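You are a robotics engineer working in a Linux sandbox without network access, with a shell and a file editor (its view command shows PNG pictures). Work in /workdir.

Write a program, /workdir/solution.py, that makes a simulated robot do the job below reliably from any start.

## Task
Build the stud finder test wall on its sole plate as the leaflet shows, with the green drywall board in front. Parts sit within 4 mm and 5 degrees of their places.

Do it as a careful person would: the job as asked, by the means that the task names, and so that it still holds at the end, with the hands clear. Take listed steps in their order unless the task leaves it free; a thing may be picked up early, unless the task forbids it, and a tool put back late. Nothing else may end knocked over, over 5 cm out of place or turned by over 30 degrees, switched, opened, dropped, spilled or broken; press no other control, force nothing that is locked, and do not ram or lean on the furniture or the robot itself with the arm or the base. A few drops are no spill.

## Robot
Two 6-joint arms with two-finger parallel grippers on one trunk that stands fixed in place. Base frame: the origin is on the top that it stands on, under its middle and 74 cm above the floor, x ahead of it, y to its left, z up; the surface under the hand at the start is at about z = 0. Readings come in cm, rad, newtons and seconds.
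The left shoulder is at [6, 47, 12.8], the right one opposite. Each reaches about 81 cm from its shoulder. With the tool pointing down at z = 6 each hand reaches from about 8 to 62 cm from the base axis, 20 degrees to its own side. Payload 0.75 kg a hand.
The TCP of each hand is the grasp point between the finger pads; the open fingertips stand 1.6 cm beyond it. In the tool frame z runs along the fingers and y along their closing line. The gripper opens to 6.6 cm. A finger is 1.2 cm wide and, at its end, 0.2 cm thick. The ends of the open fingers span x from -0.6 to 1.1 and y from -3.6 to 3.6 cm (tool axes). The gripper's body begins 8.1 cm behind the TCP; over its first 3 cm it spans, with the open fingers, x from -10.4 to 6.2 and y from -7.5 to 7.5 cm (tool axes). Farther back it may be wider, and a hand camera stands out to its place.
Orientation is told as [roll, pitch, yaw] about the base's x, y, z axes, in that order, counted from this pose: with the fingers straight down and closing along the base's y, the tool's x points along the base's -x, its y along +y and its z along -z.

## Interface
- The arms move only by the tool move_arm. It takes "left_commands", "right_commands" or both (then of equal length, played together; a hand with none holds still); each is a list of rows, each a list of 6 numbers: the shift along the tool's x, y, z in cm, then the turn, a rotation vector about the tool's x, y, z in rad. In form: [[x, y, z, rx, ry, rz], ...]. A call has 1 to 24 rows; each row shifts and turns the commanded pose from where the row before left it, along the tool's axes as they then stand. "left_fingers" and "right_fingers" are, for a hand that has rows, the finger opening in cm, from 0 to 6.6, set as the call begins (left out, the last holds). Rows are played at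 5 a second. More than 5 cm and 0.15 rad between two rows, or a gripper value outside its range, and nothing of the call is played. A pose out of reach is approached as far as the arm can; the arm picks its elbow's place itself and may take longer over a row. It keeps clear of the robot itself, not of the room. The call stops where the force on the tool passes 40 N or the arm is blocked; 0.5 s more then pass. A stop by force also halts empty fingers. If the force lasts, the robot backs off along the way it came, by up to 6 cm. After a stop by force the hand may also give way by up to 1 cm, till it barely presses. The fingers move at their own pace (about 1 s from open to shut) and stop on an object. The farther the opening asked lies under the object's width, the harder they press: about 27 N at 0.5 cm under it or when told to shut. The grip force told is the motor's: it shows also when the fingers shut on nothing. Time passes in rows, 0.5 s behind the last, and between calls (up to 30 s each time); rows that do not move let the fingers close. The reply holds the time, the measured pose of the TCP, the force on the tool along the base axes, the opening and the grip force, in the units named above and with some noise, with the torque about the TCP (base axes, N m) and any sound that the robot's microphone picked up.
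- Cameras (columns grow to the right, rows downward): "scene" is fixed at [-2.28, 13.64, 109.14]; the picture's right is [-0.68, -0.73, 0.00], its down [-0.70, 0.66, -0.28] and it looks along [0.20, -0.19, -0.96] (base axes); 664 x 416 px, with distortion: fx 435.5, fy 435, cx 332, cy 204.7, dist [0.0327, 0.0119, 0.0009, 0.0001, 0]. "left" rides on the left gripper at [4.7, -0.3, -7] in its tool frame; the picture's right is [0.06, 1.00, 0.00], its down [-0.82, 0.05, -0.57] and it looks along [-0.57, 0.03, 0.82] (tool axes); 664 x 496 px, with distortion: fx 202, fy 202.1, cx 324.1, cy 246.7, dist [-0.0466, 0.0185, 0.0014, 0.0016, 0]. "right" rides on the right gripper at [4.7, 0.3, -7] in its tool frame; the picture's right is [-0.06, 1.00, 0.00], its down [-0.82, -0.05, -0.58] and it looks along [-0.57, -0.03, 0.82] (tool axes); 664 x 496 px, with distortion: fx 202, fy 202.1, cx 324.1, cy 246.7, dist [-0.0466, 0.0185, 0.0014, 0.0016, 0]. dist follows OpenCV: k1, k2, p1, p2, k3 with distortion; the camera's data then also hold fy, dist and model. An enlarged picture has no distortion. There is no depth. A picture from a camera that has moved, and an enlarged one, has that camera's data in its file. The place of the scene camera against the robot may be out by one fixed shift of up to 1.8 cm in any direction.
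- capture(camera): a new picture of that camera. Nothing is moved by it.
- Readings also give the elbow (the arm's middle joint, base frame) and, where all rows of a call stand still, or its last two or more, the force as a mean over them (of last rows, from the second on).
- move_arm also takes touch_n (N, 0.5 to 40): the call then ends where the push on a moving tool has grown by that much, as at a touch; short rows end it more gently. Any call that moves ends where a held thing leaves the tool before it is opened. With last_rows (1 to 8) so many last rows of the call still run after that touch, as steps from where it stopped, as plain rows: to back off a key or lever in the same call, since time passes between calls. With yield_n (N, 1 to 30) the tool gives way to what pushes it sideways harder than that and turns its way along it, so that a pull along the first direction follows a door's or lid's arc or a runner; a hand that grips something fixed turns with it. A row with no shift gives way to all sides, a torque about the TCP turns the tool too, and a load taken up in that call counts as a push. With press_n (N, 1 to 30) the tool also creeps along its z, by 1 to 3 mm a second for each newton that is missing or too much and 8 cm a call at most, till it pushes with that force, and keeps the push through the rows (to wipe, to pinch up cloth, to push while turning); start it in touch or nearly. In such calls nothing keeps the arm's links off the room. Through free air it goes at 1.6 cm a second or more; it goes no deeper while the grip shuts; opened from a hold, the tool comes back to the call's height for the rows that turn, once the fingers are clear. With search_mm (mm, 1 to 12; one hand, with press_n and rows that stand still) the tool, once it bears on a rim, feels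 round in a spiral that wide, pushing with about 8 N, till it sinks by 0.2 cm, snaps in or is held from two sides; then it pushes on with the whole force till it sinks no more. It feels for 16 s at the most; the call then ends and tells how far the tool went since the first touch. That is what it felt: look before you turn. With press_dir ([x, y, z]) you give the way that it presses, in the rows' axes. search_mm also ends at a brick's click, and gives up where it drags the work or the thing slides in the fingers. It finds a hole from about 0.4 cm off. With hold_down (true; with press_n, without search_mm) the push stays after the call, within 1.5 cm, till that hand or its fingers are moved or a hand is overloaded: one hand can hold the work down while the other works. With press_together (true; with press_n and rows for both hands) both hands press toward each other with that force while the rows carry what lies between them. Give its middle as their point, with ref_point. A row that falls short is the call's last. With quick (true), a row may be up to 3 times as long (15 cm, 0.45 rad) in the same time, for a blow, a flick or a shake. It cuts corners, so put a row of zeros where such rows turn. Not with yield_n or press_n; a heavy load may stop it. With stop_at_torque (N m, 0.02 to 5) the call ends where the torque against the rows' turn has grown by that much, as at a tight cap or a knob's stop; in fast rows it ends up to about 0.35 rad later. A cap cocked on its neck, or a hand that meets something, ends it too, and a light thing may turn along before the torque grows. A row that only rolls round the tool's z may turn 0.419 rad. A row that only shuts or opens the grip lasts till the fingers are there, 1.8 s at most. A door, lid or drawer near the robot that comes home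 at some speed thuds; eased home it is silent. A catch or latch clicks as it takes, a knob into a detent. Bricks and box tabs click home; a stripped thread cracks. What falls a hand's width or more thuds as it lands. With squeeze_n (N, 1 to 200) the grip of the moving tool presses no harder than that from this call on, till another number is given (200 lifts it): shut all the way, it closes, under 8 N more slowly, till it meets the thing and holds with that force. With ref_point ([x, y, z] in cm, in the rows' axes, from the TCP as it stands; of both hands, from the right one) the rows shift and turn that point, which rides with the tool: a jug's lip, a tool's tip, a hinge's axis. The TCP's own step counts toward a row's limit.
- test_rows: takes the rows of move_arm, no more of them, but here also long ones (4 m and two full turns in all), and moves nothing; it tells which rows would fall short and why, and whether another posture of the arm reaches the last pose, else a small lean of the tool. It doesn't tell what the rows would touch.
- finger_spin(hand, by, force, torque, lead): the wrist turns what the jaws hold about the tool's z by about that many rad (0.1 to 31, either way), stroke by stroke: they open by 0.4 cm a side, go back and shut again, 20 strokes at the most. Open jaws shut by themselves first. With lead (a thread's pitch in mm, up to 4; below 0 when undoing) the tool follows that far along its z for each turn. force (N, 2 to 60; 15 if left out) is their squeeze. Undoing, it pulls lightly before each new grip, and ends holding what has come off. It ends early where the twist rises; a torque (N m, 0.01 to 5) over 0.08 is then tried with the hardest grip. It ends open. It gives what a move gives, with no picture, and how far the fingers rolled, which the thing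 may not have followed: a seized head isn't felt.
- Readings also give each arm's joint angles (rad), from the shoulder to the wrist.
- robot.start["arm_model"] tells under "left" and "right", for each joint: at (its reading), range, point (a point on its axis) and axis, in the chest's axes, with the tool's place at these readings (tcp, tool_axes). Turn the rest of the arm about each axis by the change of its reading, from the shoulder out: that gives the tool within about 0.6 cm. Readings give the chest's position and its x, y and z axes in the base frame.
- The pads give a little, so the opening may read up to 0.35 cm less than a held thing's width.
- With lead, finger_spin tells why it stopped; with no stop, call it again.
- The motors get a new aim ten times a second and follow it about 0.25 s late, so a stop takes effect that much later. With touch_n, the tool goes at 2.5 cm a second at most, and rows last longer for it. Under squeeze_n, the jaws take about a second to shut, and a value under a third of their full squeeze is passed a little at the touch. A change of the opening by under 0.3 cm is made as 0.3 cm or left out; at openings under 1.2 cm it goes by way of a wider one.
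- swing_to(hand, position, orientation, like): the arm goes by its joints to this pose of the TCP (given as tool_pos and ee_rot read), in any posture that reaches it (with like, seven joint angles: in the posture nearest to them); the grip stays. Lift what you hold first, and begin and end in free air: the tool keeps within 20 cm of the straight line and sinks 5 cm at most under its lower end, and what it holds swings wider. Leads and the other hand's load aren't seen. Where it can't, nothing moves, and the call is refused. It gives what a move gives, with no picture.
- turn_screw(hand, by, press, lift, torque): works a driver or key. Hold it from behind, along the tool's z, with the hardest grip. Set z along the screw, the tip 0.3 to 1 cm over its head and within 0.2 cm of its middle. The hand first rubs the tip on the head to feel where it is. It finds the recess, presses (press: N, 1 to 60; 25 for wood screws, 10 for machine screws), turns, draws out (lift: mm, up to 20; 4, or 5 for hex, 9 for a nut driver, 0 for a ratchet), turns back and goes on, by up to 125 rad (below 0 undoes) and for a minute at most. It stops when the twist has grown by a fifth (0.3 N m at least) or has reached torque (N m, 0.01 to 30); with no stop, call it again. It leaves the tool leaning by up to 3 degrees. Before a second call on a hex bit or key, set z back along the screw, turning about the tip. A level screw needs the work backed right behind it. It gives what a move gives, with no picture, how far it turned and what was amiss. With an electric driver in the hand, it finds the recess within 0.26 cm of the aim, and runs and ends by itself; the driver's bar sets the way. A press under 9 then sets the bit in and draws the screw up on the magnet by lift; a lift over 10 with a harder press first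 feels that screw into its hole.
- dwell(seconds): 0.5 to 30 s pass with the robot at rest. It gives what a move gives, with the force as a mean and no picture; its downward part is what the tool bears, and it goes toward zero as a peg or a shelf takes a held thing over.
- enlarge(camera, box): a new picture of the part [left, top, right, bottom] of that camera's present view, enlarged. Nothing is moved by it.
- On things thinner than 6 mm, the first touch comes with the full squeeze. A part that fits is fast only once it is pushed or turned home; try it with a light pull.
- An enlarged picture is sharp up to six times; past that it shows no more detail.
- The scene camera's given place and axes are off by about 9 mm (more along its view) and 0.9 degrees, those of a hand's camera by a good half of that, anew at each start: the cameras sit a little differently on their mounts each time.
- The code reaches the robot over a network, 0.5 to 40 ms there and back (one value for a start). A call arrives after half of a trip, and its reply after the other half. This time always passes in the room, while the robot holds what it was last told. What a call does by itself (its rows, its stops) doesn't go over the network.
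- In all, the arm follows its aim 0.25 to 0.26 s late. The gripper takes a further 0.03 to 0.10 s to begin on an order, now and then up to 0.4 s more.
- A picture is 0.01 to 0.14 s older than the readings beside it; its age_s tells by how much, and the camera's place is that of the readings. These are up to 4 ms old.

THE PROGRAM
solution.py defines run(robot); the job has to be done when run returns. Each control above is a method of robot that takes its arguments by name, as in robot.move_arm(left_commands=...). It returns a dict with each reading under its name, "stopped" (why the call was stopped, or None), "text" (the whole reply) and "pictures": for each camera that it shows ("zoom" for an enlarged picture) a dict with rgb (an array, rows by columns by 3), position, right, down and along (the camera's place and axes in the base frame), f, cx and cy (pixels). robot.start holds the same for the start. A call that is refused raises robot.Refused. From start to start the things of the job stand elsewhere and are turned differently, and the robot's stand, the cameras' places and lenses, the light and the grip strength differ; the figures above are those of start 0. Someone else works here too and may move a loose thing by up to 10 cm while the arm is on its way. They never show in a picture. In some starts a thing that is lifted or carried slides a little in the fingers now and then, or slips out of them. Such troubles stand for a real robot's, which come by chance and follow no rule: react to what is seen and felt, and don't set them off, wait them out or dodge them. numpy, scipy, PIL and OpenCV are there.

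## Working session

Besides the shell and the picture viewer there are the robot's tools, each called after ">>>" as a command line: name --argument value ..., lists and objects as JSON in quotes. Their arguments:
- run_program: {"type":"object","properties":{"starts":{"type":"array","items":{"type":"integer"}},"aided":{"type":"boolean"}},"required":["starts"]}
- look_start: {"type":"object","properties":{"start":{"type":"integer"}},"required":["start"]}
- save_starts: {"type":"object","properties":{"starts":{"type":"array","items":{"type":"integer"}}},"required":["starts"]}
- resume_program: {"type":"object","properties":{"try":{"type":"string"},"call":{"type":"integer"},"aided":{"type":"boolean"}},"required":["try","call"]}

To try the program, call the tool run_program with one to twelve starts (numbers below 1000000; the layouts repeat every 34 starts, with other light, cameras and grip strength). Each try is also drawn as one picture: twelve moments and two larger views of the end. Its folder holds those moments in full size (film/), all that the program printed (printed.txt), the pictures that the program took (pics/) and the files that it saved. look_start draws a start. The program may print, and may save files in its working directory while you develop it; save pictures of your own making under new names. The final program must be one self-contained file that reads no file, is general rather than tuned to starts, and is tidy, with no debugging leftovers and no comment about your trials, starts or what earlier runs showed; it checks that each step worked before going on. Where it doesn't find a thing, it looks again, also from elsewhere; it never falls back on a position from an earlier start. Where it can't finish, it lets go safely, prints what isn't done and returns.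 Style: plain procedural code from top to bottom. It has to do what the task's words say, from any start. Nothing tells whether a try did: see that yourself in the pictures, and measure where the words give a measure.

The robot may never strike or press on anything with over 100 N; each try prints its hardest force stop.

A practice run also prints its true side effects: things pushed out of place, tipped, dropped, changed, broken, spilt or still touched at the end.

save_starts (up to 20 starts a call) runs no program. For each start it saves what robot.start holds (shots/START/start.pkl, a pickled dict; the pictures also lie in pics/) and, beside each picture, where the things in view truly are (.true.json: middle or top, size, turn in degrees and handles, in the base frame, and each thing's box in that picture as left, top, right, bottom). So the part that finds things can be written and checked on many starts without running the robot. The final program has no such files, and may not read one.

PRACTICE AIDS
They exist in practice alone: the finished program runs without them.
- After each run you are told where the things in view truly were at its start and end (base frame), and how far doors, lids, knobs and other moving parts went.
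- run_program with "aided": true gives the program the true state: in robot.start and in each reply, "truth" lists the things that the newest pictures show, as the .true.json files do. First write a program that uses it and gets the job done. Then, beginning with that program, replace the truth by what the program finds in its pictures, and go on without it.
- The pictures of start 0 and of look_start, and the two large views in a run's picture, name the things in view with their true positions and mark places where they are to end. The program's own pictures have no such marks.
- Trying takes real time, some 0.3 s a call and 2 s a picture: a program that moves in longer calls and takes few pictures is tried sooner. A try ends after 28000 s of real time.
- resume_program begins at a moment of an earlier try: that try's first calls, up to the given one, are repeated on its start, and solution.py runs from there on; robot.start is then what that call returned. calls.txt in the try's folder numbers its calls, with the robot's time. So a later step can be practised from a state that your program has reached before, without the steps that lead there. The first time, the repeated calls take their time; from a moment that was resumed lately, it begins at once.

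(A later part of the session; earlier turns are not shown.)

```bash
cd /workdir && cat src/60_seeing.py src/70_planning.py
```

```text
# ---------------------------------------------------------------- finding things

def camera_pose(picture):
    left, _, right = np.linalg.svd(np.stack([picture[k] for k in ("right", "down", "along")], 1))
    return pose(left @ right, picture["position"])


def calibrate_mount(world, hand):
    """Find where the hand's camera sits against the fingers, which it always has in view."""
    arm = world["arms"][hand]
    rest(world, hand, 8)
    picture = ask(world, "capture", camera=hand)["pictures"][hand]
    arm["told mount"] = inverse(links(hand, arm["q"])[2]) @ camera_pose(picture)
    view = new_view(picture, hand, np.eye(4), 1e-10 * np.eye(6), arm["told mount"])
    shape = fingers_shape(arm["opening"])
    poses = grid([np.eye(4)], ticks(1.4, 0.2), ticks(1.4, 0.2), ticks(1.8, 0.2))
    fingers = dict(shape=shape, hand=hand, grip=poses[scores([view], shape, poses, 3).argmax()])
    fit([view], {"fingers": fingers}, {"fingers": [0.5] * 3 + [0.4 * DEG] * 3}, (8, 5, 3, 2))
    arm.update(mount=inverse(fingers["grip"]) @ arm["told mount"], picture=picture)


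def blank_view(arm):
    """A view that only tells what the hand's camera would have in sight."""
    view = new_view(arm["picture"], arm["hand"], tool_of(arm), None, arm["mount"])
    mask_fingers(view, arm["opening"])
    return view


def view_from(arm, picture):
    """The view of a picture just taken, whose camera's place is also the arm's newest reading."""
    view = new_view(picture, arm["hand"], None, None, arm["mount"])
    view["q"] = solve(arm["hand"], camera_pose(picture) @ inverse(arm["told mount"]))
    take_reading(arm, view["q"])
    mask_fingers(view, arm["opening"])
    expect(arm, view)
    return view


def look(world, hand):
    return view_from(world["arms"][hand], ask(world, "capture", camera=hand)["pictures"][hand])


def look_closely(world, hand, points):
    """An enlarged view of the part of the picture that holds the points."""
    arm = world["arms"][hand]
    whole = blank_view(arm)
    size = np.array(whole["depth"].shape[::-1])
    pixels = pixel_of(whole, points).clip(0, size)
    half = size * np.clip((np.ptp(pixels, axis=0) / size).max() + 0.05, 1 / 4, 1) / 2
    middle = np.clip((pixels.min(0) + pixels.max(0)) / 2, half, size - half)
    box = np.int32(np.r_[middle - half, middle + half]).tolist()
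    return view_from(arm, ask(world, "enlarge", camera=hand, box=box)["pictures"]["zoom"])


def agreement(thing):
    """The share of a thing's edge samples that the last fit matched."""
    return thing["matched"] / (thing["seen"] + 6)


def upright(thing):
    return thing["T"][2, 2] > np.cos(15 * DEG)


def merit(thing):
    return 1.5 * thing["matched"] - 0.5 * thing["seen"]


def resting_spread(thing):
    """How far off a rough guess at a loose thing may be, in its own frame."""
    kind = thing["shape"]["kind"]
    up = abs(thing["T"][2, :3]) > 0.7
    spread = np.r_[np.where(up, 0.03, 1.5), np.where(up, 10 * DEG, 1e-4)]
    if upright(thing) and kind in ("pipe", "board"):
        spread[3:5] = 4 * DEG, 4 * DEG if kind == "pipe" else 0.2 * DEG
    return spread


def sole_in(view, xs, ys, yaws):
    """Search one view for the sole plate."""
    shape = sole_shape()
    poses = grid([flat(0, 0, 0, yaw) for yaw in yaws], xs, ys)
    trials = []
    for i in np.argsort(-scores([view], shape, poses, 3, 60))[:4]:
        sole, copy = dict(shape=shape, T=poses[i]), dict(view)
        fit([copy], {"sole": sole}, {"sole": [9, 9, 1e-3, 1e-4, 1e-4, 0.5]}, (8, 5, 3, 2))
        trials.append(dict(sole, relative=inverse(sole["T"]) @ copy["T"]))
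    best = max(trials, key=lambda sole: sole["matched"])
    return best if best["matched"] > 130 and agreement(best) > 0.7 else None


def find_sole(world, views):
    """Settle where the sole plate is, and let it correct the arms and their views."""
    sightings = [None] * len(views)
    for i in list(range(len(views))) * 2:
        found = [sole["T"] for sole in sightings if sole]
        if found and not sightings[i]:
            x, y = found[0][:2, 3]
            sightings[i] = sole_in(views[i], x + ticks(9, 0.8), y + ticks(9, 0.8),
                                   yaw_of(found[0]) + ticks(15 * DEG, 5 * DEG))
        elif not found:
            sightings[i] = sole_in(views[i], np.arange(12, 50, 0.9), ticks(35, 0.9),
                                   ticks(48 * DEG, 6 * DEG) - 90 * DEG)
    means = [np.mean([sole["T"] for sole, view in zip(sightings, views)
                      if sole and view["hand"] == hand] or np.nan, axis=0) for hand in HANDS]
    if any(np.isnan(mean).any() for mean in means):
        return False
    mean = np.mean(means, axis=0)
    sole = world["things"]["sole plate"] = dict(shape=sole_shape(), T=flat(*mean[:3, 3], yaw_of(mean)))
    now = {hand: arm["q"] for hand, arm in world["arms"].items()}
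    for view, sighting in sorted(zip(views, sightings), key=lambda pair: not pair[1]):
        arm = world["arms"][view["hand"]]
        take_reading(arm, view["q"])
        expect(arm, view)
        if sighting:
            view["T"] = sole["T"] @ sighting["relative"]
            fit([view], {"sole plate": sole}, {}, (3, 2))
            learn(arm, view)
            view["prior"], view["cov"] = view["T"], view["fitted"]
    for hand, arm in world["arms"].items():
        take_reading(arm, now[hand])
    return True


def stances(shape, fallen):
    """The ways in which a thing may rest, turned all round, with its middle on the z axis."""
    kind, (middle, half) = shape["kind"], shape["boxes"][0]
    if fallen:
        ways = {"stud": [(spin(1, 90 * DEG), half[0], 180, 10), (spin(0, 90 * DEG), half[1], 180, 10)],
                "pipe": [(spin(1, 90 * DEG), half[0], 90, 6)],
                "board": [(spin(0, 90 * DEG), half[1], 180, 6)]}.get(kind, [])
    else:
        ways = {"stud": [(np.eye(4), half[2], 90, 15)],
                "plate": [(np.eye(4), half[2], 180, 6)],
                "pipe": [(spin(1, tilt * DEG), half[2] + 0.6, 180, step)
                         for tilt, step in ((0, 360), (4, 60), (8, 36))],
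                "board": [(spin(0, tilt * DEG), half[2] + 0.8, 90, 6) for tilt in (-7, 0, 7)],
                "leaflet": [(np.eye(4), half[2], 48, 4)]}[kind]
    return [flat(0, 0, height, (yaw - 90) * DEG) @ T @ shift(*np.negative(middle))
            for T, height, reach, step in ways for yaw in np.arange(-reach, reach, step)]


def middle_of(thing):
    return apply(thing["T"], thing["shape"]["boxes"][0][0])


def sketch(shape, height, fallen):
    """What shows of a thing however it is turned: its colour, and the sides of a slim one."""
    kind, none = shape["kind"], (0, 0, 0)
    core, edges = [(0, 0, height * share) for share in (0.6, 0.9, 1.2, 1.5, 1.8)], np.zeros((0, 14))
    if kind == "plate":
        core = rectangle(0, 0, 1.8, 2.8, 2.8)
    elif kind == "leaflet":
        core = rectangle(0, 0, 13, 4, 20)
    elif kind != "board" and not fallen:
        radius = shape["boxes"][0][1][1]
        edges = np.vstack([line(core[0], core[-1], none, none, 1.5, 0, r) for r in (-radius, radius)])
    return dict(colour=shape["colour"], edges=edges, skin=np.c_[core, np.zeros_like(core)])


def evidence(views, thing):
    """How strongly the views bear out a thing that has been fitted to them."""
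    each = [scores([view], thing["shape"], thing["T"][None], 1.5)[0] for view in views]
    return (np.maximum(each, -0.1).sum() + max(each)) * (max(each) > 0.13 and agreement(thing) > 0.42)


def search(world, name, views, around, fallen):
    """The likeliest matches for a thing in views: around a place, or anywhere within reach."""
    shape = kit()[name]
    turned = stances(shape, fallen)
    others = [thing for key, thing in world["things"].items() if name not in key]
    views = [behind(view, [thing for thing in others if thing["shape"].get("kind") != "leaflet"])
             for view in views]
    if not turned:
        return []
    xs, ys = np.arange(-12, 66, 0.7), ticks(72, 0.7)
    if shape["kind"] == "leaflet":
        xs, ys = np.arange(30, 70, 1.6), ticks(50, 1.6)
    elif around is not None:
        xs, ys = around[0] + ticks(13, 0.7), around[1] + ticks(13, 0.7)
    height = apply(turned[0], shape["boxes"][0][0])[2]
    spots = grid([np.eye(4)], xs, ys)
    spots = spots[distances(solids(others), spots[:, :3, 3] + (0, 0, height + 0.5)) > 0.3]
    spots = spots[np.argsort(-scores(views, sketch(shape, height, fallen), spots, 4))]
    poses = (spots[:min(1500, 30000 // len(turned)), None] @ np.array(turned)).reshape(-1, 4, 4)
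    score = scores(views, shape, poses, 2.5, 50)
    middles, trials = apply(poses, [shape["boxes"][0][0]])[:, 0], []
    for _ in range(3):
        best = score.argmax()
        score[np.linalg.norm(middles - middles[best], axis=1) < 3] = -np.inf
        pivot = shift(*middles[best])
        turns = [pivot @ spin(2, yaw * DEG) @ inverse(pivot) @ poses[best] for yaw in (-6, -2, 0, 2, 6)]
        near = grid(turns, ticks(0.7, 0.3), ticks(0.7, 0.3))
        thing = dict(shape=shape, T=near[scores(views, shape, near, 1.5).argmax()])
        thing["spread"] = resting_spread(thing)
        fit([dict(view) for view in views], {name: thing}, {name: thing["spread"]}, (4, 3, 2), others)
        trials.append(dict(thing, evidence=evidence(views, thing)))
    return trials


def remember(world, name, thing):
    """Note where a loose thing is, and the block or stand that holds it upright."""
    things, kind = world["things"], thing["shape"]["kind"]
    things[name] = thing
    if kind in ("pipe", "board") and upright(thing) and distance_from_wall(world, thing) > 0:
        length, width = (3.2, 3.2) if kind == "pipe" else (8.3, 2.8)
        things[name + " holder"] = solid(flat(*thing["T"][:2, 3], 0, yaw_of(thing["T"])),
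                                         (-length, length, -width, width, 0, 3))


def distance_from_wall(world, thing):
    """How far a thing's middle is beside the sole plate."""
    sole = world["things"]["sole plate"]
    return (abs(apply(inverse(sole["T"]), middle_of(thing))) - sole["shape"]["boxes"][0][1])[:2].max()


def tour(world, stations):
    """Views of the table from both hands."""
    views = []
    for hand in HANDS:
        for place in stations:
            try:
                travel(world, hand, station(hand, *place), WIDE_OPEN, gap=1.3)
            except Trouble:
                continue
            views.append(look(world, hand))
        park(world, hand)
    return views


def confirm(world, name, views, last):
    """Look for a thing where it was last or, if that was over its place, in the opening below."""
    things, guesses = world["things"], [last["T"]]
    spread = resting_spread(last)
    if name != "leaflet" and distance_from_wall(world, last) < 0 and "places" in world:
        seat = min(seats(world, name), key=lambda seat: abs(wrap(yaw_of(seat) - yaw_of(last["T"]))))
        guesses, spread = guesses + [seat, raised(seat, GATES[last["shape"]["kind"]][-1])], SEAT_SPREAD
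    trials = [dict(shape=last["shape"], T=T, spread=spread) for T in guesses]
    for thing in trials:
        fit([dict(view) for view in views], {name: thing}, {name: spread}, (4, 3, 2), things.values())
        thing["evidence"] = evidence(views, thing)
    best = max(trials, key=lambda thing: (thing["evidence"] > 0.9, thing["matched"]))
    return best if best["evidence"] > 0.9 else None


def hunt(world, name, views, last):
    """Search for a thing: first around where it was last, and also lying down if it may have fallen."""
    best = dict(evidence=0.6)
    ways = itertools.product((middle_of(last), None), (False, True)) if last else [(None, False)]
    for around, fallen in ways:
        if best["evidence"] < 1.6:
            best = max([best] + search(world, name, views, around, fallen), key=lambda t: t["evidence"])
    return best if "T" in best else None


def take_stock(world):
    """Look over the table, from more places if need be, till every loose thing is found."""
    things, last, views = world["things"], world["last seen"], []
    last.update({name: things.pop(name) for name in kit() if name in things and not things[name].get("seated")})
    for stations in ROUNDS:
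        views += tour(world, stations)
        if "sole plate" not in things and not find_sole(world, views):
            continue
        for finder, name in itertools.product((confirm, hunt), kit()):
            if name in things or finder is confirm and name not in last:
                continue
            thing = finder(world, name, views, last.get(name))
            if thing and name != "leaflet":
                fit(views, {name: thing}, {name: thing["spread"]}, (4, 3, 2), things.values())
                for view in views:
                    view["prior"], view["cov"] = view["T"], view["fitted"]
            if thing:
                remember(world, name, thing)
        if all(name in things for name in kit()):
            return
# ---------------------------------------------------------------- planning
# A hold is the tool's pose in a part's frame.  A spot is a pose at which the part rests, with the
# heights above it between which the hand has to work.

def holds(kind):
    """The ways to take a part between the pads, each with a cost; leaning adds to the reach."""
    height, offsets, step = {"stud": (9.8, [0], 90), "pipe": (13.8, [0], 15),
                             "plate": (1.15, [-3, 0, 3], 180), "board": (12.2, [-3, 0, 3], 180)}[kind]
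    ways = list(itertools.product(offsets, range(0, 360, step), (-12, 0, 10, 20, 28, 36, 44, 52, 62, 72)))
    poses = [flat(offset, 0, height, yaw * DEG) @ spin(1, -lean * DEG) @ DOWN @ shift(*-PAD)
             for offset, yaw, lean in ways]
    return np.array(poses), np.array([abs(offset) / 5 + (lean / 42) ** 2 for offset, _, lean in ways])


def width_in(shape, hold):
    half = shape["boxes"][0][1]
    return 2 * half[int(abs(hold[1, 1]) > 0.7)]


def spread_for(world, name, width):
    """How wide the fingers open to take a part: narrowly if it is in the wall."""
    return min(WIDE_OPEN, width + (2.6 if distance_from_wall(world, world["things"][name]) > 0 else 0.9))


def strain(arm, T):
    """A cost for tool poses that grows near the joints' limits; infinite out of reach."""
    q = joints_for(arm, T)
    room = np.minimum(q - LOWEST, HIGHEST - q)
    cost = 2 * np.exp(-room / 0.1).sum(-1) + 0.2 * q[..., 3] ** 2 + 0.03 * q[..., 5] ** 2
    return np.where(room.min(-1) > 0.04, cost + np.exp((0.6 - q[..., 2]) / 0.25), np.inf)


def crowding(arm, T, points, boxes):
    """A cost for a tool pose that grows as the hand nears the boxes."""
    q, tips = joints_for(arm, T), points[:, 2] > -2.6
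    gaps = clearance(arm, q, points[tips], boxes), clearance(arm, q, points[~tips], boxes)
    if gaps[0] < -0.7 or gaps[1] < -0.3:
        return np.inf
    return max(0, 0.9 - gaps[0]) ** 2 + 0.5 * max(0, 2.0 - gaps[1]) ** 3


def seats(world, name):
    """Where a part is to sit in the wall: every pose that will do."""
    seat = world["things"]["sole plate"]["T"] @ shift(*world["places"][name])
    yaws = {"stud": (0, 180), "pipe": range(0, 360, 15)}.get(kit()[name]["kind"], (0,))
    return [seat @ spin(2, yaw * DEG) for yaw in yaws]


def sits(world, name):
    """Whether a part, as last seen, is in its place with a margin."""
    thing = world["things"][name]
    middle = shift(*thing["shape"]["boxes"][0][0])
    errors = np.array([untwist(inverse(seat @ middle) @ thing["T"] @ middle) for seat in seats(world, name)])
    errors[:, 5] *= thing["shape"]["kind"] != "pipe"
    sizes = np.linalg.norm(errors.reshape(-1, 2, 3), axis=2)
    return bool((sizes < (0.3, 3.5 * DEG)).all(1).any())


def through_hole(world, name, seat):
    """A pipe's seat, tipped to pass through its hole in the top plate as that now lies."""
    hole = apply(inverse(seat) @ world["things"]["top plate"]["T"], (world["places"][name][0], 0, 1.8))
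    return seat @ pose(turn(*np.cross((0, 0, 1), unit(hole))))


def relays(world, name):
    """Free places on the table where a part can be set down to be taken anew."""
    shape = world["things"][name]["shape"]
    if shape["kind"] not in ("stud", "plate"):
        return []
    yaws = np.arange(0, 360, 20) if shape["kind"] == "plate" else np.arange(0, 180, 30)
    poses = grid([flat(0, 0, 0, yaw * DEG) for yaw in yaws], np.arange(12, 46, 3), ticks(40, 4))
    points = apply(poses, surface(shape["boxes"][:1], 4) * (1, 1, 0) + (0, 0, 1.5))
    boxes = solids([thing for key, thing in world["things"].items() if key != name] + [room(world)[1]])
    gaps = distances(boxes, points.reshape(-1, 3)).reshape(len(poses), -1).min(1)
    return list(poses[gaps > (3.5 if shape["kind"] == "stud" else 2.0)])


def choose(world, name):
    """The hand, the hold and the spot for a part's next move: to its seat, or else to a relay."""
    thing = world["things"][name]
    shape, kind = thing["shape"], thing["shape"]["kind"]
    poses, costs = holds(kind)
    ends = seats(world, name)
    spots = np.array([thing["T"]] + ends + relays(world, name))
    low, high = np.zeros(len(spots)), np.full(len(spots), 6.0)
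    low[1:1 + len(ends)], high[1:1 + len(ends)] = RELEASE[kind], GATES[kind][0] + 2.5
    ways = list(itertools.product(HANDS, poses))
    table = np.vstack([sum(strain(world["arms"][hand], grid([np.eye(4)], [0], [0], heights)
                                  @ spots @ poses[:, None]) for heights in (low, high)) / 2
                       + costs[:, None] / 2 for hand in HANDS])
    checked, scenes = np.zeros(table.shape, bool), {}
    while True:
        first = table[:, :1] + table
        second = table + table[:, 1:1 + len(ends)].min(1, keepdims=True)
        total = first.min(0) + second.min(0) + 2.0
        total[0], total[1:1 + len(ends)] = np.inf, first.min(0)[1:1 + len(ends)]
        spot = total.argmin()
        if np.isinf(total[spot]):
            raise Trouble(f"no way to bring the {name} to its place")
        way, then = first[:, spot].argmin(), second[:, spot].argmin()
        steps = [(way, 0), (way, spot)]
        if spot > len(ends):
            steps += [(then, spot), (then, 1 + table[then, 1:1 + len(ends)].argmin())]
        if all(checked[step] for step in steps):
            return (*ways[way], spots[spot], spot <= len(ends))
        for i, j in [step for step in steps if not checked[step]]:
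            hand, hold = ways[i]
            width = width_in(shape, hold)
            key = hand, width + 1.0 if 0 < j <= len(ends) else spread_for(world, name, width)
            if key not in scenes:
                scenes[key] = outline_of_hand(world, *key), obstacles(world, hand, [name])
            points, boxes = scenes[key]
            tool = raised(spots[j], low[j]) @ hold
            table[i, j] += crowding(world["arms"][hand], tool, points, boxes)
            if distances(solids([dict(thing, T=inverse(hold))]), points[points[:, 2] < -4.1]).min() < 0.7:
                table[i] = np.inf
            checked[i, j] = True


def foot_of(shape):
    """The corners of a part's underside; for a pipe, which may turn freely, its middle."""
    half = shape["boxes"][0][1]
    return rectangle(0, 0, 0, 2 * half[0], 2 * half[1]) * (shape["kind"] != "pipe")


def corners_of(thing):
    return apply(thing["T"], surface(thing["shape"]["boxes"], 99))


def wall_of(world, name=None):
    """What stands of the wall, and one more thing."""
    return {key: thing for key, thing in world["things"].items()
            if key in (name, "sole plate") or thing.get("seated")}


def insight(view, thing, wall, blockers):
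    """How much a view would tell about a thing's pose against the wall, as an inverse covariance."""
    known = []
    for group in ([thing], wall):
        rows = []
        for member in group:
            others = [other for other in wall + [thing] if other is not member] + blockers
            _, X, along = edges_in_view(view, member, others)
            slope = np.c_[-along[:, 1], along[:, 0]] / X[:, 2:]
            T = inverse(thing["T"]) @ camera_of(view)
            gradient = np.c_[slope, -(slope * X[:, :2]).sum(1) / X[:, 2]] @ T[:3, :3].T
            rows.append(np.c_[gradient, np.cross(apply(T, X), gradient)])
        known.append(np.vstack(rows).T @ np.vstack(rows) * 150 ** 2 + 1e-3 * np.eye(6))
    return known[0] @ np.linalg.solve(known[0] + known[1], known[1])


def vantages(world, hand, name, T):
    """Poses, best first, from which the free hand sees how a part at T stands to the wall."""
    arm, holder = world["arms"][hand], world["arms"][OTHER[hand]]
    thing, wall = dict(world["things"][name], T=T), list(wall_of(world).values())
    wall = [member for member in wall if member is not world["things"][name]]
    blockers = [other for key, other in world["things"].items() if key not in wall_of(world, name)]
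    known, solid_arm = np.diag(1 / np.square([0.3] * 3 + [2 * DEG] * 3)), []
    if thing.get("hand"):
        view = dict(blank_view(holder), T=T @ inverse(thing["grip"]))
        known = known + insight(view, thing, wall, blockers)
        solid_arm = arm_solids(holder, joints_for(holder, view["T"]))
    work = T[:3, 3] + (0, 0, 2)
    toward = np.arctan2(*(SHOULDERS[hand] - work)[1::-1])
    poses = []
    for azimuth, elevation, distance, below in itertools.product(
            toward + ticks(80 * DEG, 16 * DEG), (22, 34, 48), (25, 32, 41), (12, 35, 55)):
        facing = spin(2, azimuth + np.pi) @ spin(1, (elevation - 90) * DEG) @ DOWN
        eye = work - distance * facing[:3, 2]
        poses.append(shift(*eye) @ facing @ spin(1, below * DEG) @ shift(*-arm["mount"][:3, 3]))
    poses = np.array(poses)
    costs = strain(arm, poses) / 2 + np.linalg.norm(poses[:, :3, 3] - tool_of(arm)[:3, 3], axis=1) / 150
    view, points = blank_view(arm), outline_of_hand(world, hand, WIDE_OPEN)
    boxes = obstacles(world, hand, more=solid_arm + [thing])
    levers = np.array([np.c_[np.eye(3), np.cross(np.eye(3), p).T][:2] for p in foot_of(thing["shape"])])
    for i in np.flatnonzero(costs < 2.5):
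        if poses[i, 2, 3] < 9 or clearance(arm, joints_for(arm, poses[i]), points, boxes) < 4.5:
            costs[i] = np.inf
            continue
        cov = np.linalg.inv(known + insight(dict(view, T=poses[i]), thing, wall, blockers + solid_arm))
        costs[i] += np.log(np.trace(levers @ cov @ np.swapaxes(levers, 1, 2), axis1=1, axis2=2).max()) - 9
    return poses[np.argsort(costs)[:np.sum(costs < 0)]]
```

```bash
cd /workdir && cat src/80_job.py
```

```text
# ---------------------------------------------------------------- measuring a part against the wall

def best_guess(views, shape, cov, place):
    """The move, within a covariance, after which the views best show a shape; place gives its poses."""
    random, best = np.random.default_rng(0), np.zeros(6)
    for width, slack in ((1.6, 3.0), (0.4, 1.2)):
        steps = best + random.normal(size=(2000, 6)) * np.linspace(0, width, 2000)[:, None]
        moves = np.array([twist(move) for move in steps @ np.linalg.cholesky(cov).T])
        total = sum(scores([view], shape, place(moves), slack * view["zoom"]) for view in views)
        choice = np.argmax(total - 0.003 * (steps ** 2).sum(1))
        best = steps[choice]
    return moves[choice]


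def refit(views, wall, name, T, blockers):
    """Copies of the views and of the wall, fitted with the named part starting out at T."""
    views, wall = [dict(view) for view in views], {key: dict(thing) for key, thing in wall.items()}
    part = wall[name]
    spreads = {key: WALL_SPREAD for key, thing in wall.items() if thing.get("seated")}
    spreads[name] = GRIP_SPREAD if part.get("hand") else SEAT_SPREAD
    if part.get("hand"):
        part["grip"] = part["grip"] @ inverse(part["T"]) @ T
    part["T"] = T
    fit(views, wall, spreads, (4, 3, 2, 1.5), blockers)
    return views, wall


def watch(world, name, hands=HANDS, afresh=False):
    """Measure, with the cameras of these hands, how a part stands to the wall."""
    wall, arms = wall_of(world, name), world["arms"]
    part, sole = wall[name], wall["sole plate"]
    blockers = [thing for key, thing in world["things"].items() if key not in wall]
    foot = apply(part["T"], foot_of(part["shape"]))
    points = [foot + step for step in np.vstack([np.eye(3), -np.eye(3)]) * 5] + [corners_of(sole)] * afresh
    points.append(apply(tool_of(arms[part["hand"]]), [PAD]) if part.get("hand") else corners_of(part))
    views = [behind(look_closely(world, hand, np.vstack(points)), arm_solids(arms[OTHER[hand]]))
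             for hand in hands]
    for view in views if afresh else ():
        others = [thing for thing in world["things"].values() if thing is not sole]
        local = inverse(view["T"]) @ sole["T"]
        view["T"] = view["T"] @ inverse(best_guess([behind(view, others)], sole["shape"], view["cov"],
                                                   lambda moves: view["T"] @ moves @ local))
    views, wall = refit(views, wall, name, part["T"], blockers)
    for width in (1, 2.5, None):
        if agreement(wall[name]) > 0.8 and not afresh:
            break
        T, shape = wall[name]["T"], part["shape"]
        bare = [behind(view, blockers + [wall[key] for key in wall if key != name]) for view in views]
        if width:
            pivot = T @ inverse(wall[name]["grip"]) if part.get("hand") else T
            cov = np.diag((width * (GRIP_SPREAD if part.get("hand") else SEAT_SPREAD)) ** 2)
            T = pivot @ best_guess(bare, shape, cov, lambda moves: pivot @ moves @ inverse(pivot) @ T) \
                @ inverse(pivot) @ T
        else:
            slid = grid([T], [0], [0], sorted(ticks(2.4, 0.08), key=abs))
            T = slid[sum(scores([view], shape, slid, 1.2 * view["zoom"], 999) for view in bare).argmax()]
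        trial = refit(views, wall, name, T, blockers)
        if merit(trial[1][name]) > merit(wall[name]) + 3:
            views, wall = trial
    if agreement(wall[name]) < 0.4:
        if afresh:
            raise Trouble(f"the {name} is not where it should be")
        return watch(world, name, hands, afresh=True)
    for key, thing in wall.items():
        world["things"][key].update(thing)
    for view in views:
        learn(arms[view["hand"]], view)


def post(world, hand, name, T):
    """Send the free hand to where it sees the part at T and the wall."""
    for vantage in vantages(world, hand, name, T)[:4]:
        try:
            return travel(world, hand, vantage, WIDE_OPEN)
        except Trouble:
            continue
    raise Trouble(f"no view of the {name}")


# ---------------------------------------------------------------- taking a part and putting it down

def overhead(arm, T, rise):
    """T raised by as much of the rise as the arm comfortably reaches."""
    poses = grid([T], [0], [0], np.linspace(max(rise, 0), 0, 16))
    costs = strain(arm, poses)
    return poses[np.argmax(costs <= max(0.9, costs.min()))]


def sight(world, hand, name, reach):
    """Measure a resting part that is within reach of where it is expected."""
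    arm, things = world["arms"][hand], world["things"]
    view, thing = look(world, hand), dict(things[name])
    others = [other for key, other in things.items() if name not in key]
    near = grid([thing["T"]], ticks(reach, reach / 8), ticks(reach, reach / 8))
    thing["T"] = near[scores([behind(view, others)], thing["shape"], near, 2.5).argmax()]
    fit([view], {name: thing}, {name: resting_spread(thing)}, (6, 4, 3, 2),
        [other for key, other in things.items() if key != name])
    if thing["matched"] < 15 or agreement(thing) < 0.42:
        raise Trouble(f"the {name} is no longer where it was")
    learn(arm, view)
    remember(world, name, thing)


def pick(world, name, hand, hold):
    """Take a part, looking at it again as the hand comes nearer."""
    arm, things = world["arms"][hand], world["things"]
    width = width_in(things[name]["shape"], hold)
    top = corners_of(things[name])[:, 2].max()
    pad = apply(things[name]["T"] @ hold, PAD)[2]
    travel(world, hand, overhead(arm, things[name]["T"] @ hold, max(OVERHEAD + 1.5, top + 5) - pad), WIDE_OPEN)
    sight(world, hand, name, 2.0)
    rest(world, hand, 3, spread_for(world, name, width))
    for height, sideways in ((top + 2.4 - pad, 0.3), (0, 0.15)):
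        settle(world, hand, raised(things[name]["T"] @ hold, top + 2.4 - pad), 0.3, 1.0, tries=2, step=2.5)
        settle(world, hand, raised(things[name]["T"] @ hold, height), sideways, 0.2, tries=3)
        sight(world, hand, name, 0.8)
    thing = things[name]
    settle(world, hand, thing["T"] @ hold, 0.1, 0.15)
    rest(world, hand, 7, 0)
    if abs(arm["opening"] - width + 0.1) > 0.45:
        raise Trouble(f"the fingers missed the {name}")
    grip = inverse(tool_of(arm)) @ thing["T"]
    grip = shift(0, -apply(grip, apply(hold, PAD))[1], 0) @ grip
    thing.update(hand=hand, grip=grip, width=arm["opening"])
    if distance_from_wall(world, thing) > 0:
        world["origins"][name] = thing["T"]
    lift(world, name)


def lift(world, name):
    """Draw a held part straight up, slowly while it may be in an opening."""
    thing = world["things"][name]
    hand, arm = thing["hand"], world["arms"][thing["hand"]]
    glide(world, hand, overhead(arm, tool_of(arm), 3.5), 0.8)
    glide(world, hand, overhead(arm, tool_of(arm), OVERHEAD - corners_of(thing)[:, 2].min()), 2.0)


def withdraw(world, hand):
    """Raise an open hand straight up, clear of the parts."""
    arm = world["arms"][hand]
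    for rise, step in ((3.5, 0.8), (OVERHEAD + 3, 2.0)):
        rise = min(rise, OVERHEAD + 3 - tool_of(arm)[2, 3])
        if rise > 1:
            glide(world, hand, overhead(arm, tool_of(arm), rise), step)


def let_go(world, name):
    """Open the fingers a little and draw them up off the part."""
    thing = world["things"][name]
    hand = thing.pop("hand")
    rest(world, hand, 5, thing["width"] + {"board": 0.5, "pipe": 0.9}.get(thing["shape"]["kind"], 1.6))
    withdraw(world, hand)


def carry(world, name, T):
    """Take a held part over the other things, see if it has shifted in the fingers, and lower it to T."""
    thing = world["things"][name]
    hand, arm = thing["hand"], world["arms"][thing["hand"]]
    travel(world, hand, overhead(arm, T @ inverse(thing["grip"]), OVERHEAD - T[2, 3]))
    watch(world, name, [hand], afresh=True)
    glide(world, hand, overhead(arm, T @ inverse(thing["grip"]), OVERHEAD - T[2, 3]), 2.0)
    glide(world, hand, T @ inverse(thing["grip"]), 2.0)


def steer(world, name, T, sideways, height, tries=5, step=1.0):
    """Bring a held part's foot to where T puts it."""
    thing = world["things"][name]
    foot = apply(thing["grip"], foot_of(thing["shape"]))
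    settle(world, thing["hand"], T @ inverse(thing["grip"]), sideways, height, foot, tries, step)


def height_over(thing, T):
    """How far a part's foot is above where T puts it."""
    foot = foot_of(thing["shape"])
    return (apply(thing["T"], foot) - apply(T, foot))[:, 2].mean()


def set_down(world, name, spot):
    """Rest a held part on the table, or back in its holder."""
    thing = world["things"][name]
    carry(world, name, raised(spot, 4.5))
    for _ in range(6):
        steer(world, name, raised(spot, 3.0), 0.08, 0.3, 8)
        steer(world, name, raised(spot, 1.5), 9, 0.3, 1, 0.4)
        if height_over(thing, spot) < 1.9:
            break
    steer(world, name, raised(spot, 0.6), 0.15, 0.2)
    steer(world, name, raised(spot, -0.3), 9, 0.1, 2, 0.3)
    hand = thing["hand"]
    let_go(world, name)
    thing["T"] = spot
    park(world, hand)


def put_back(world, name):
    """Return a held part to where it was taken from; failing that, rest it on whatever is below."""
    thing = world["things"][name]
    try:
        lift(world, name)
        set_down(world, name, world["origins"][name])
    except (Trouble, KeyError):
        while thing.get("hand"):
            before = thing["T"]
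            with contextlib.suppress(Trouble):
                steer(world, name, raised(before, -1.0), 9, 0.3, 1, 0.4)
            if thing.get("hand") and height_over(thing, before) > -0.3:
                let_go(world, name)


# ---------------------------------------------------------------- setting a part in its seat

def line_up(world, name, T):
    """Hover a held part where a nod of the shoulder will bring it to T; say how far it had to go."""
    thing = world["things"][name]
    arm, before = world["arms"][thing["hand"]], apply(thing["T"], foot_of(thing["shape"]))
    q = joints_for(arm, T @ inverse(thing["grip"]))
    if np.isnan(q).any():
        raise Trouble(f"the {name} cannot be lined up")
    hover = true_links(arm, nod(arm, q, apply(thing["grip"], foot_of(thing["shape"])), -0.5))[2]
    rest(world, thing["hand"])
    steer(world, name, hover @ thing["grip"], AIM[thing["shape"]["kind"]], 0.22, 14)
    return np.linalg.norm(apply(thing["T"], foot_of(thing["shape"])) - before, axis=1).max()


def dip(world, name, T):
    """Raise or lower a held part to the height of T."""
    thing = world["things"][name]
    arm, foot = world["arms"][thing["hand"]], apply(thing["grip"], foot_of(thing["shape"]))
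    follow(world, thing["hand"], nod(arm, arm["q"], foot, height_over(thing, T))[None], 0.6)


def enter(world, name, seat, gate):
    """Line a part up over an opening and dip it in; lift and look again if it lands on the rim."""
    thing = world["things"][name]
    kind, rim = thing["shape"]["kind"], seat @ shift(0, 0, gate)
    post(world, OTHER[thing["hand"]], name, raised(rim, 0.5))
    watch(world, name, afresh=True)
    steer(world, name, raised(rim, 1.1), 0.2, 0.3)
    for attempt in range(18):
        for _ in range(3):
            watch(world, name)
            if gate > SHOULDER_Z:
                rim = through_hole(world, name, seat) @ shift(0, 0, gate)
            if line_up(world, name, rim) < 0.45:
                break
        dip(world, name, raised(rim, -PRESS[kind] - 0.02 * attempt))
        if -0.35 < height_over(thing, rim) < -0.12:
            dip(world, name, raised(thing["T"], -0.3))
        if height_over(thing, rim) < -0.25:
            watch(world, name)
            if height_over(thing, rim) < -0.3:
                return
        for _ in range(3):
            if height_over(thing, rim) < 0.25:
                dip(world, name, raised(rim, 0.55))
    raise Trouble(f"the {name} does not go in")


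def insert(world, name, seat):
    """Take a held part through its openings and down into its seat."""
    thing = world["things"][name]
    kind = thing["shape"]["kind"]
    carry(world, name, seat @ shift(0, np.sign(world["places"][name][1]) * 2.0, GATES[kind][0] + 2.5))
    for gate in GATES[kind]:
        if gate != GATES[kind][0]:
            steer(world, name, seat @ shift(0, 0, gate + 1.5), 0.3, 0.3, 3, 0.8)
        enter(world, name, seat, gate)
    steer(world, name, raised(seat, RELEASE[kind] or -0.15), 9, 0.15, 3, 0.4)


def move_part(world, name):
    """Take a part to its seat and see how it sits there, or take it to a relay."""
    hand, hold, spot, last = choose(world, name)
    things = world["things"]
    try:
        pick(world, name, hand, hold)
        if not last:
            return set_down(world, name, spot)
        try:
            insert(world, name, spot)
        except Trouble:
            if not things[name].get("hand"):
                raise
            lift(world, name)
            insert(world, name, spot)
        let_go(world, name)
    except Trouble:
        if things[name].get("hand"):
            put_back(world, name)
        else:
            rest(world, hand, 5, max(world["arms"][hand]["opening"], width_in(things[name]["shape"], hold) + 0.9))
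            withdraw(world, hand)
        raise
    things[name]["T"] = spot
    watch(world, name, afresh=True)
    for each in (hand, OTHER[hand]):
        park(world, each)


# ---------------------------------------------------------------- the job

def fit_part(world, name):
    """Bring one part to its place; after any trouble, look the table over and start again."""
    things, in_doubt, trouble = world["things"], False, f"the {name} does not stay in its place"
    for _ in range(8):
        try:
            if in_doubt or name not in things:
                take_stock(world)
            if name not in things:
                raise Trouble(f"the {name} is nowhere to be seen")
            if not sits(world, name):
                move_part(world, name)
            if sits(world, name):
                things[name]["seated"] = True
                return
            in_doubt = False
        except Trouble as error:
            in_doubt, trouble = True, error
    raise Trouble(trouble)


def places(world):
    """Each part's place on the sole plate, in the leaflet's order; the far pine stud comes first."""
    things = world["things"]
    pines = sorted(("pine stud 1", "pine stud 2"), key=lambda name: distance_from_wall(world, things[name]))
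    far = -np.sign(apply(inverse(things["sole plate"]["T"]), middle_of(things[pines[1]]))[0]) * STUD_X
    return {pines[0]: (far, 0, FLOOR), pines[1]: (-far, 0, FLOOR), "steel stud": (0, 0, FLOOR),
            "top plate": (0, 0, FLOOR + SHOULDER_Z), "copper pipe": (COPPER_X, 0, FLOOR),
            "white pipe": (WHITE_X, 0, FLOOR), "blue conduit": (BLUE_X, 0, FLOOR),
            "plywood board": (0, SLOT_Y, FLOOR), "drywall board": (0, -SLOT_Y, FLOOR)}


def run(robot):
    world = {"robot": robot, "arms": {hand: new_arm(hand) for hand in HANDS},
             "things": {}, "last seen": {}, "origins": {}}
    things = world["things"]
    note(world, robot.start)
    try:
        for hand, arm in world["arms"].items():
            swing(world, hand, arm["q"] + (0, -0.22, 0.06, 0, 0.06, 0))
            park(world, hand)
            calibrate_mount(world, hand)
        for _ in range(2):
            if not all(name in things for name in kit()):
                take_stock(world)
        if not all(name in things for name in ("sole plate", "pine stud 1", "pine stud 2")):
            raise Trouble("the sole plate or a pine stud is nowhere to be seen")
        world["places"] = places(world)
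        for name in world["places"]:
            fit_part(world, name)
    except Trouble as trouble:
        print("Stopped:", trouble)
    missing = [name for name in kit() if name != "leaflet"
               and not (things.get(name, {}).get("seated") and sits(world, name))]
    print("Not in place: " + ", ".join(missing) if missing else "The wall is built.")
```

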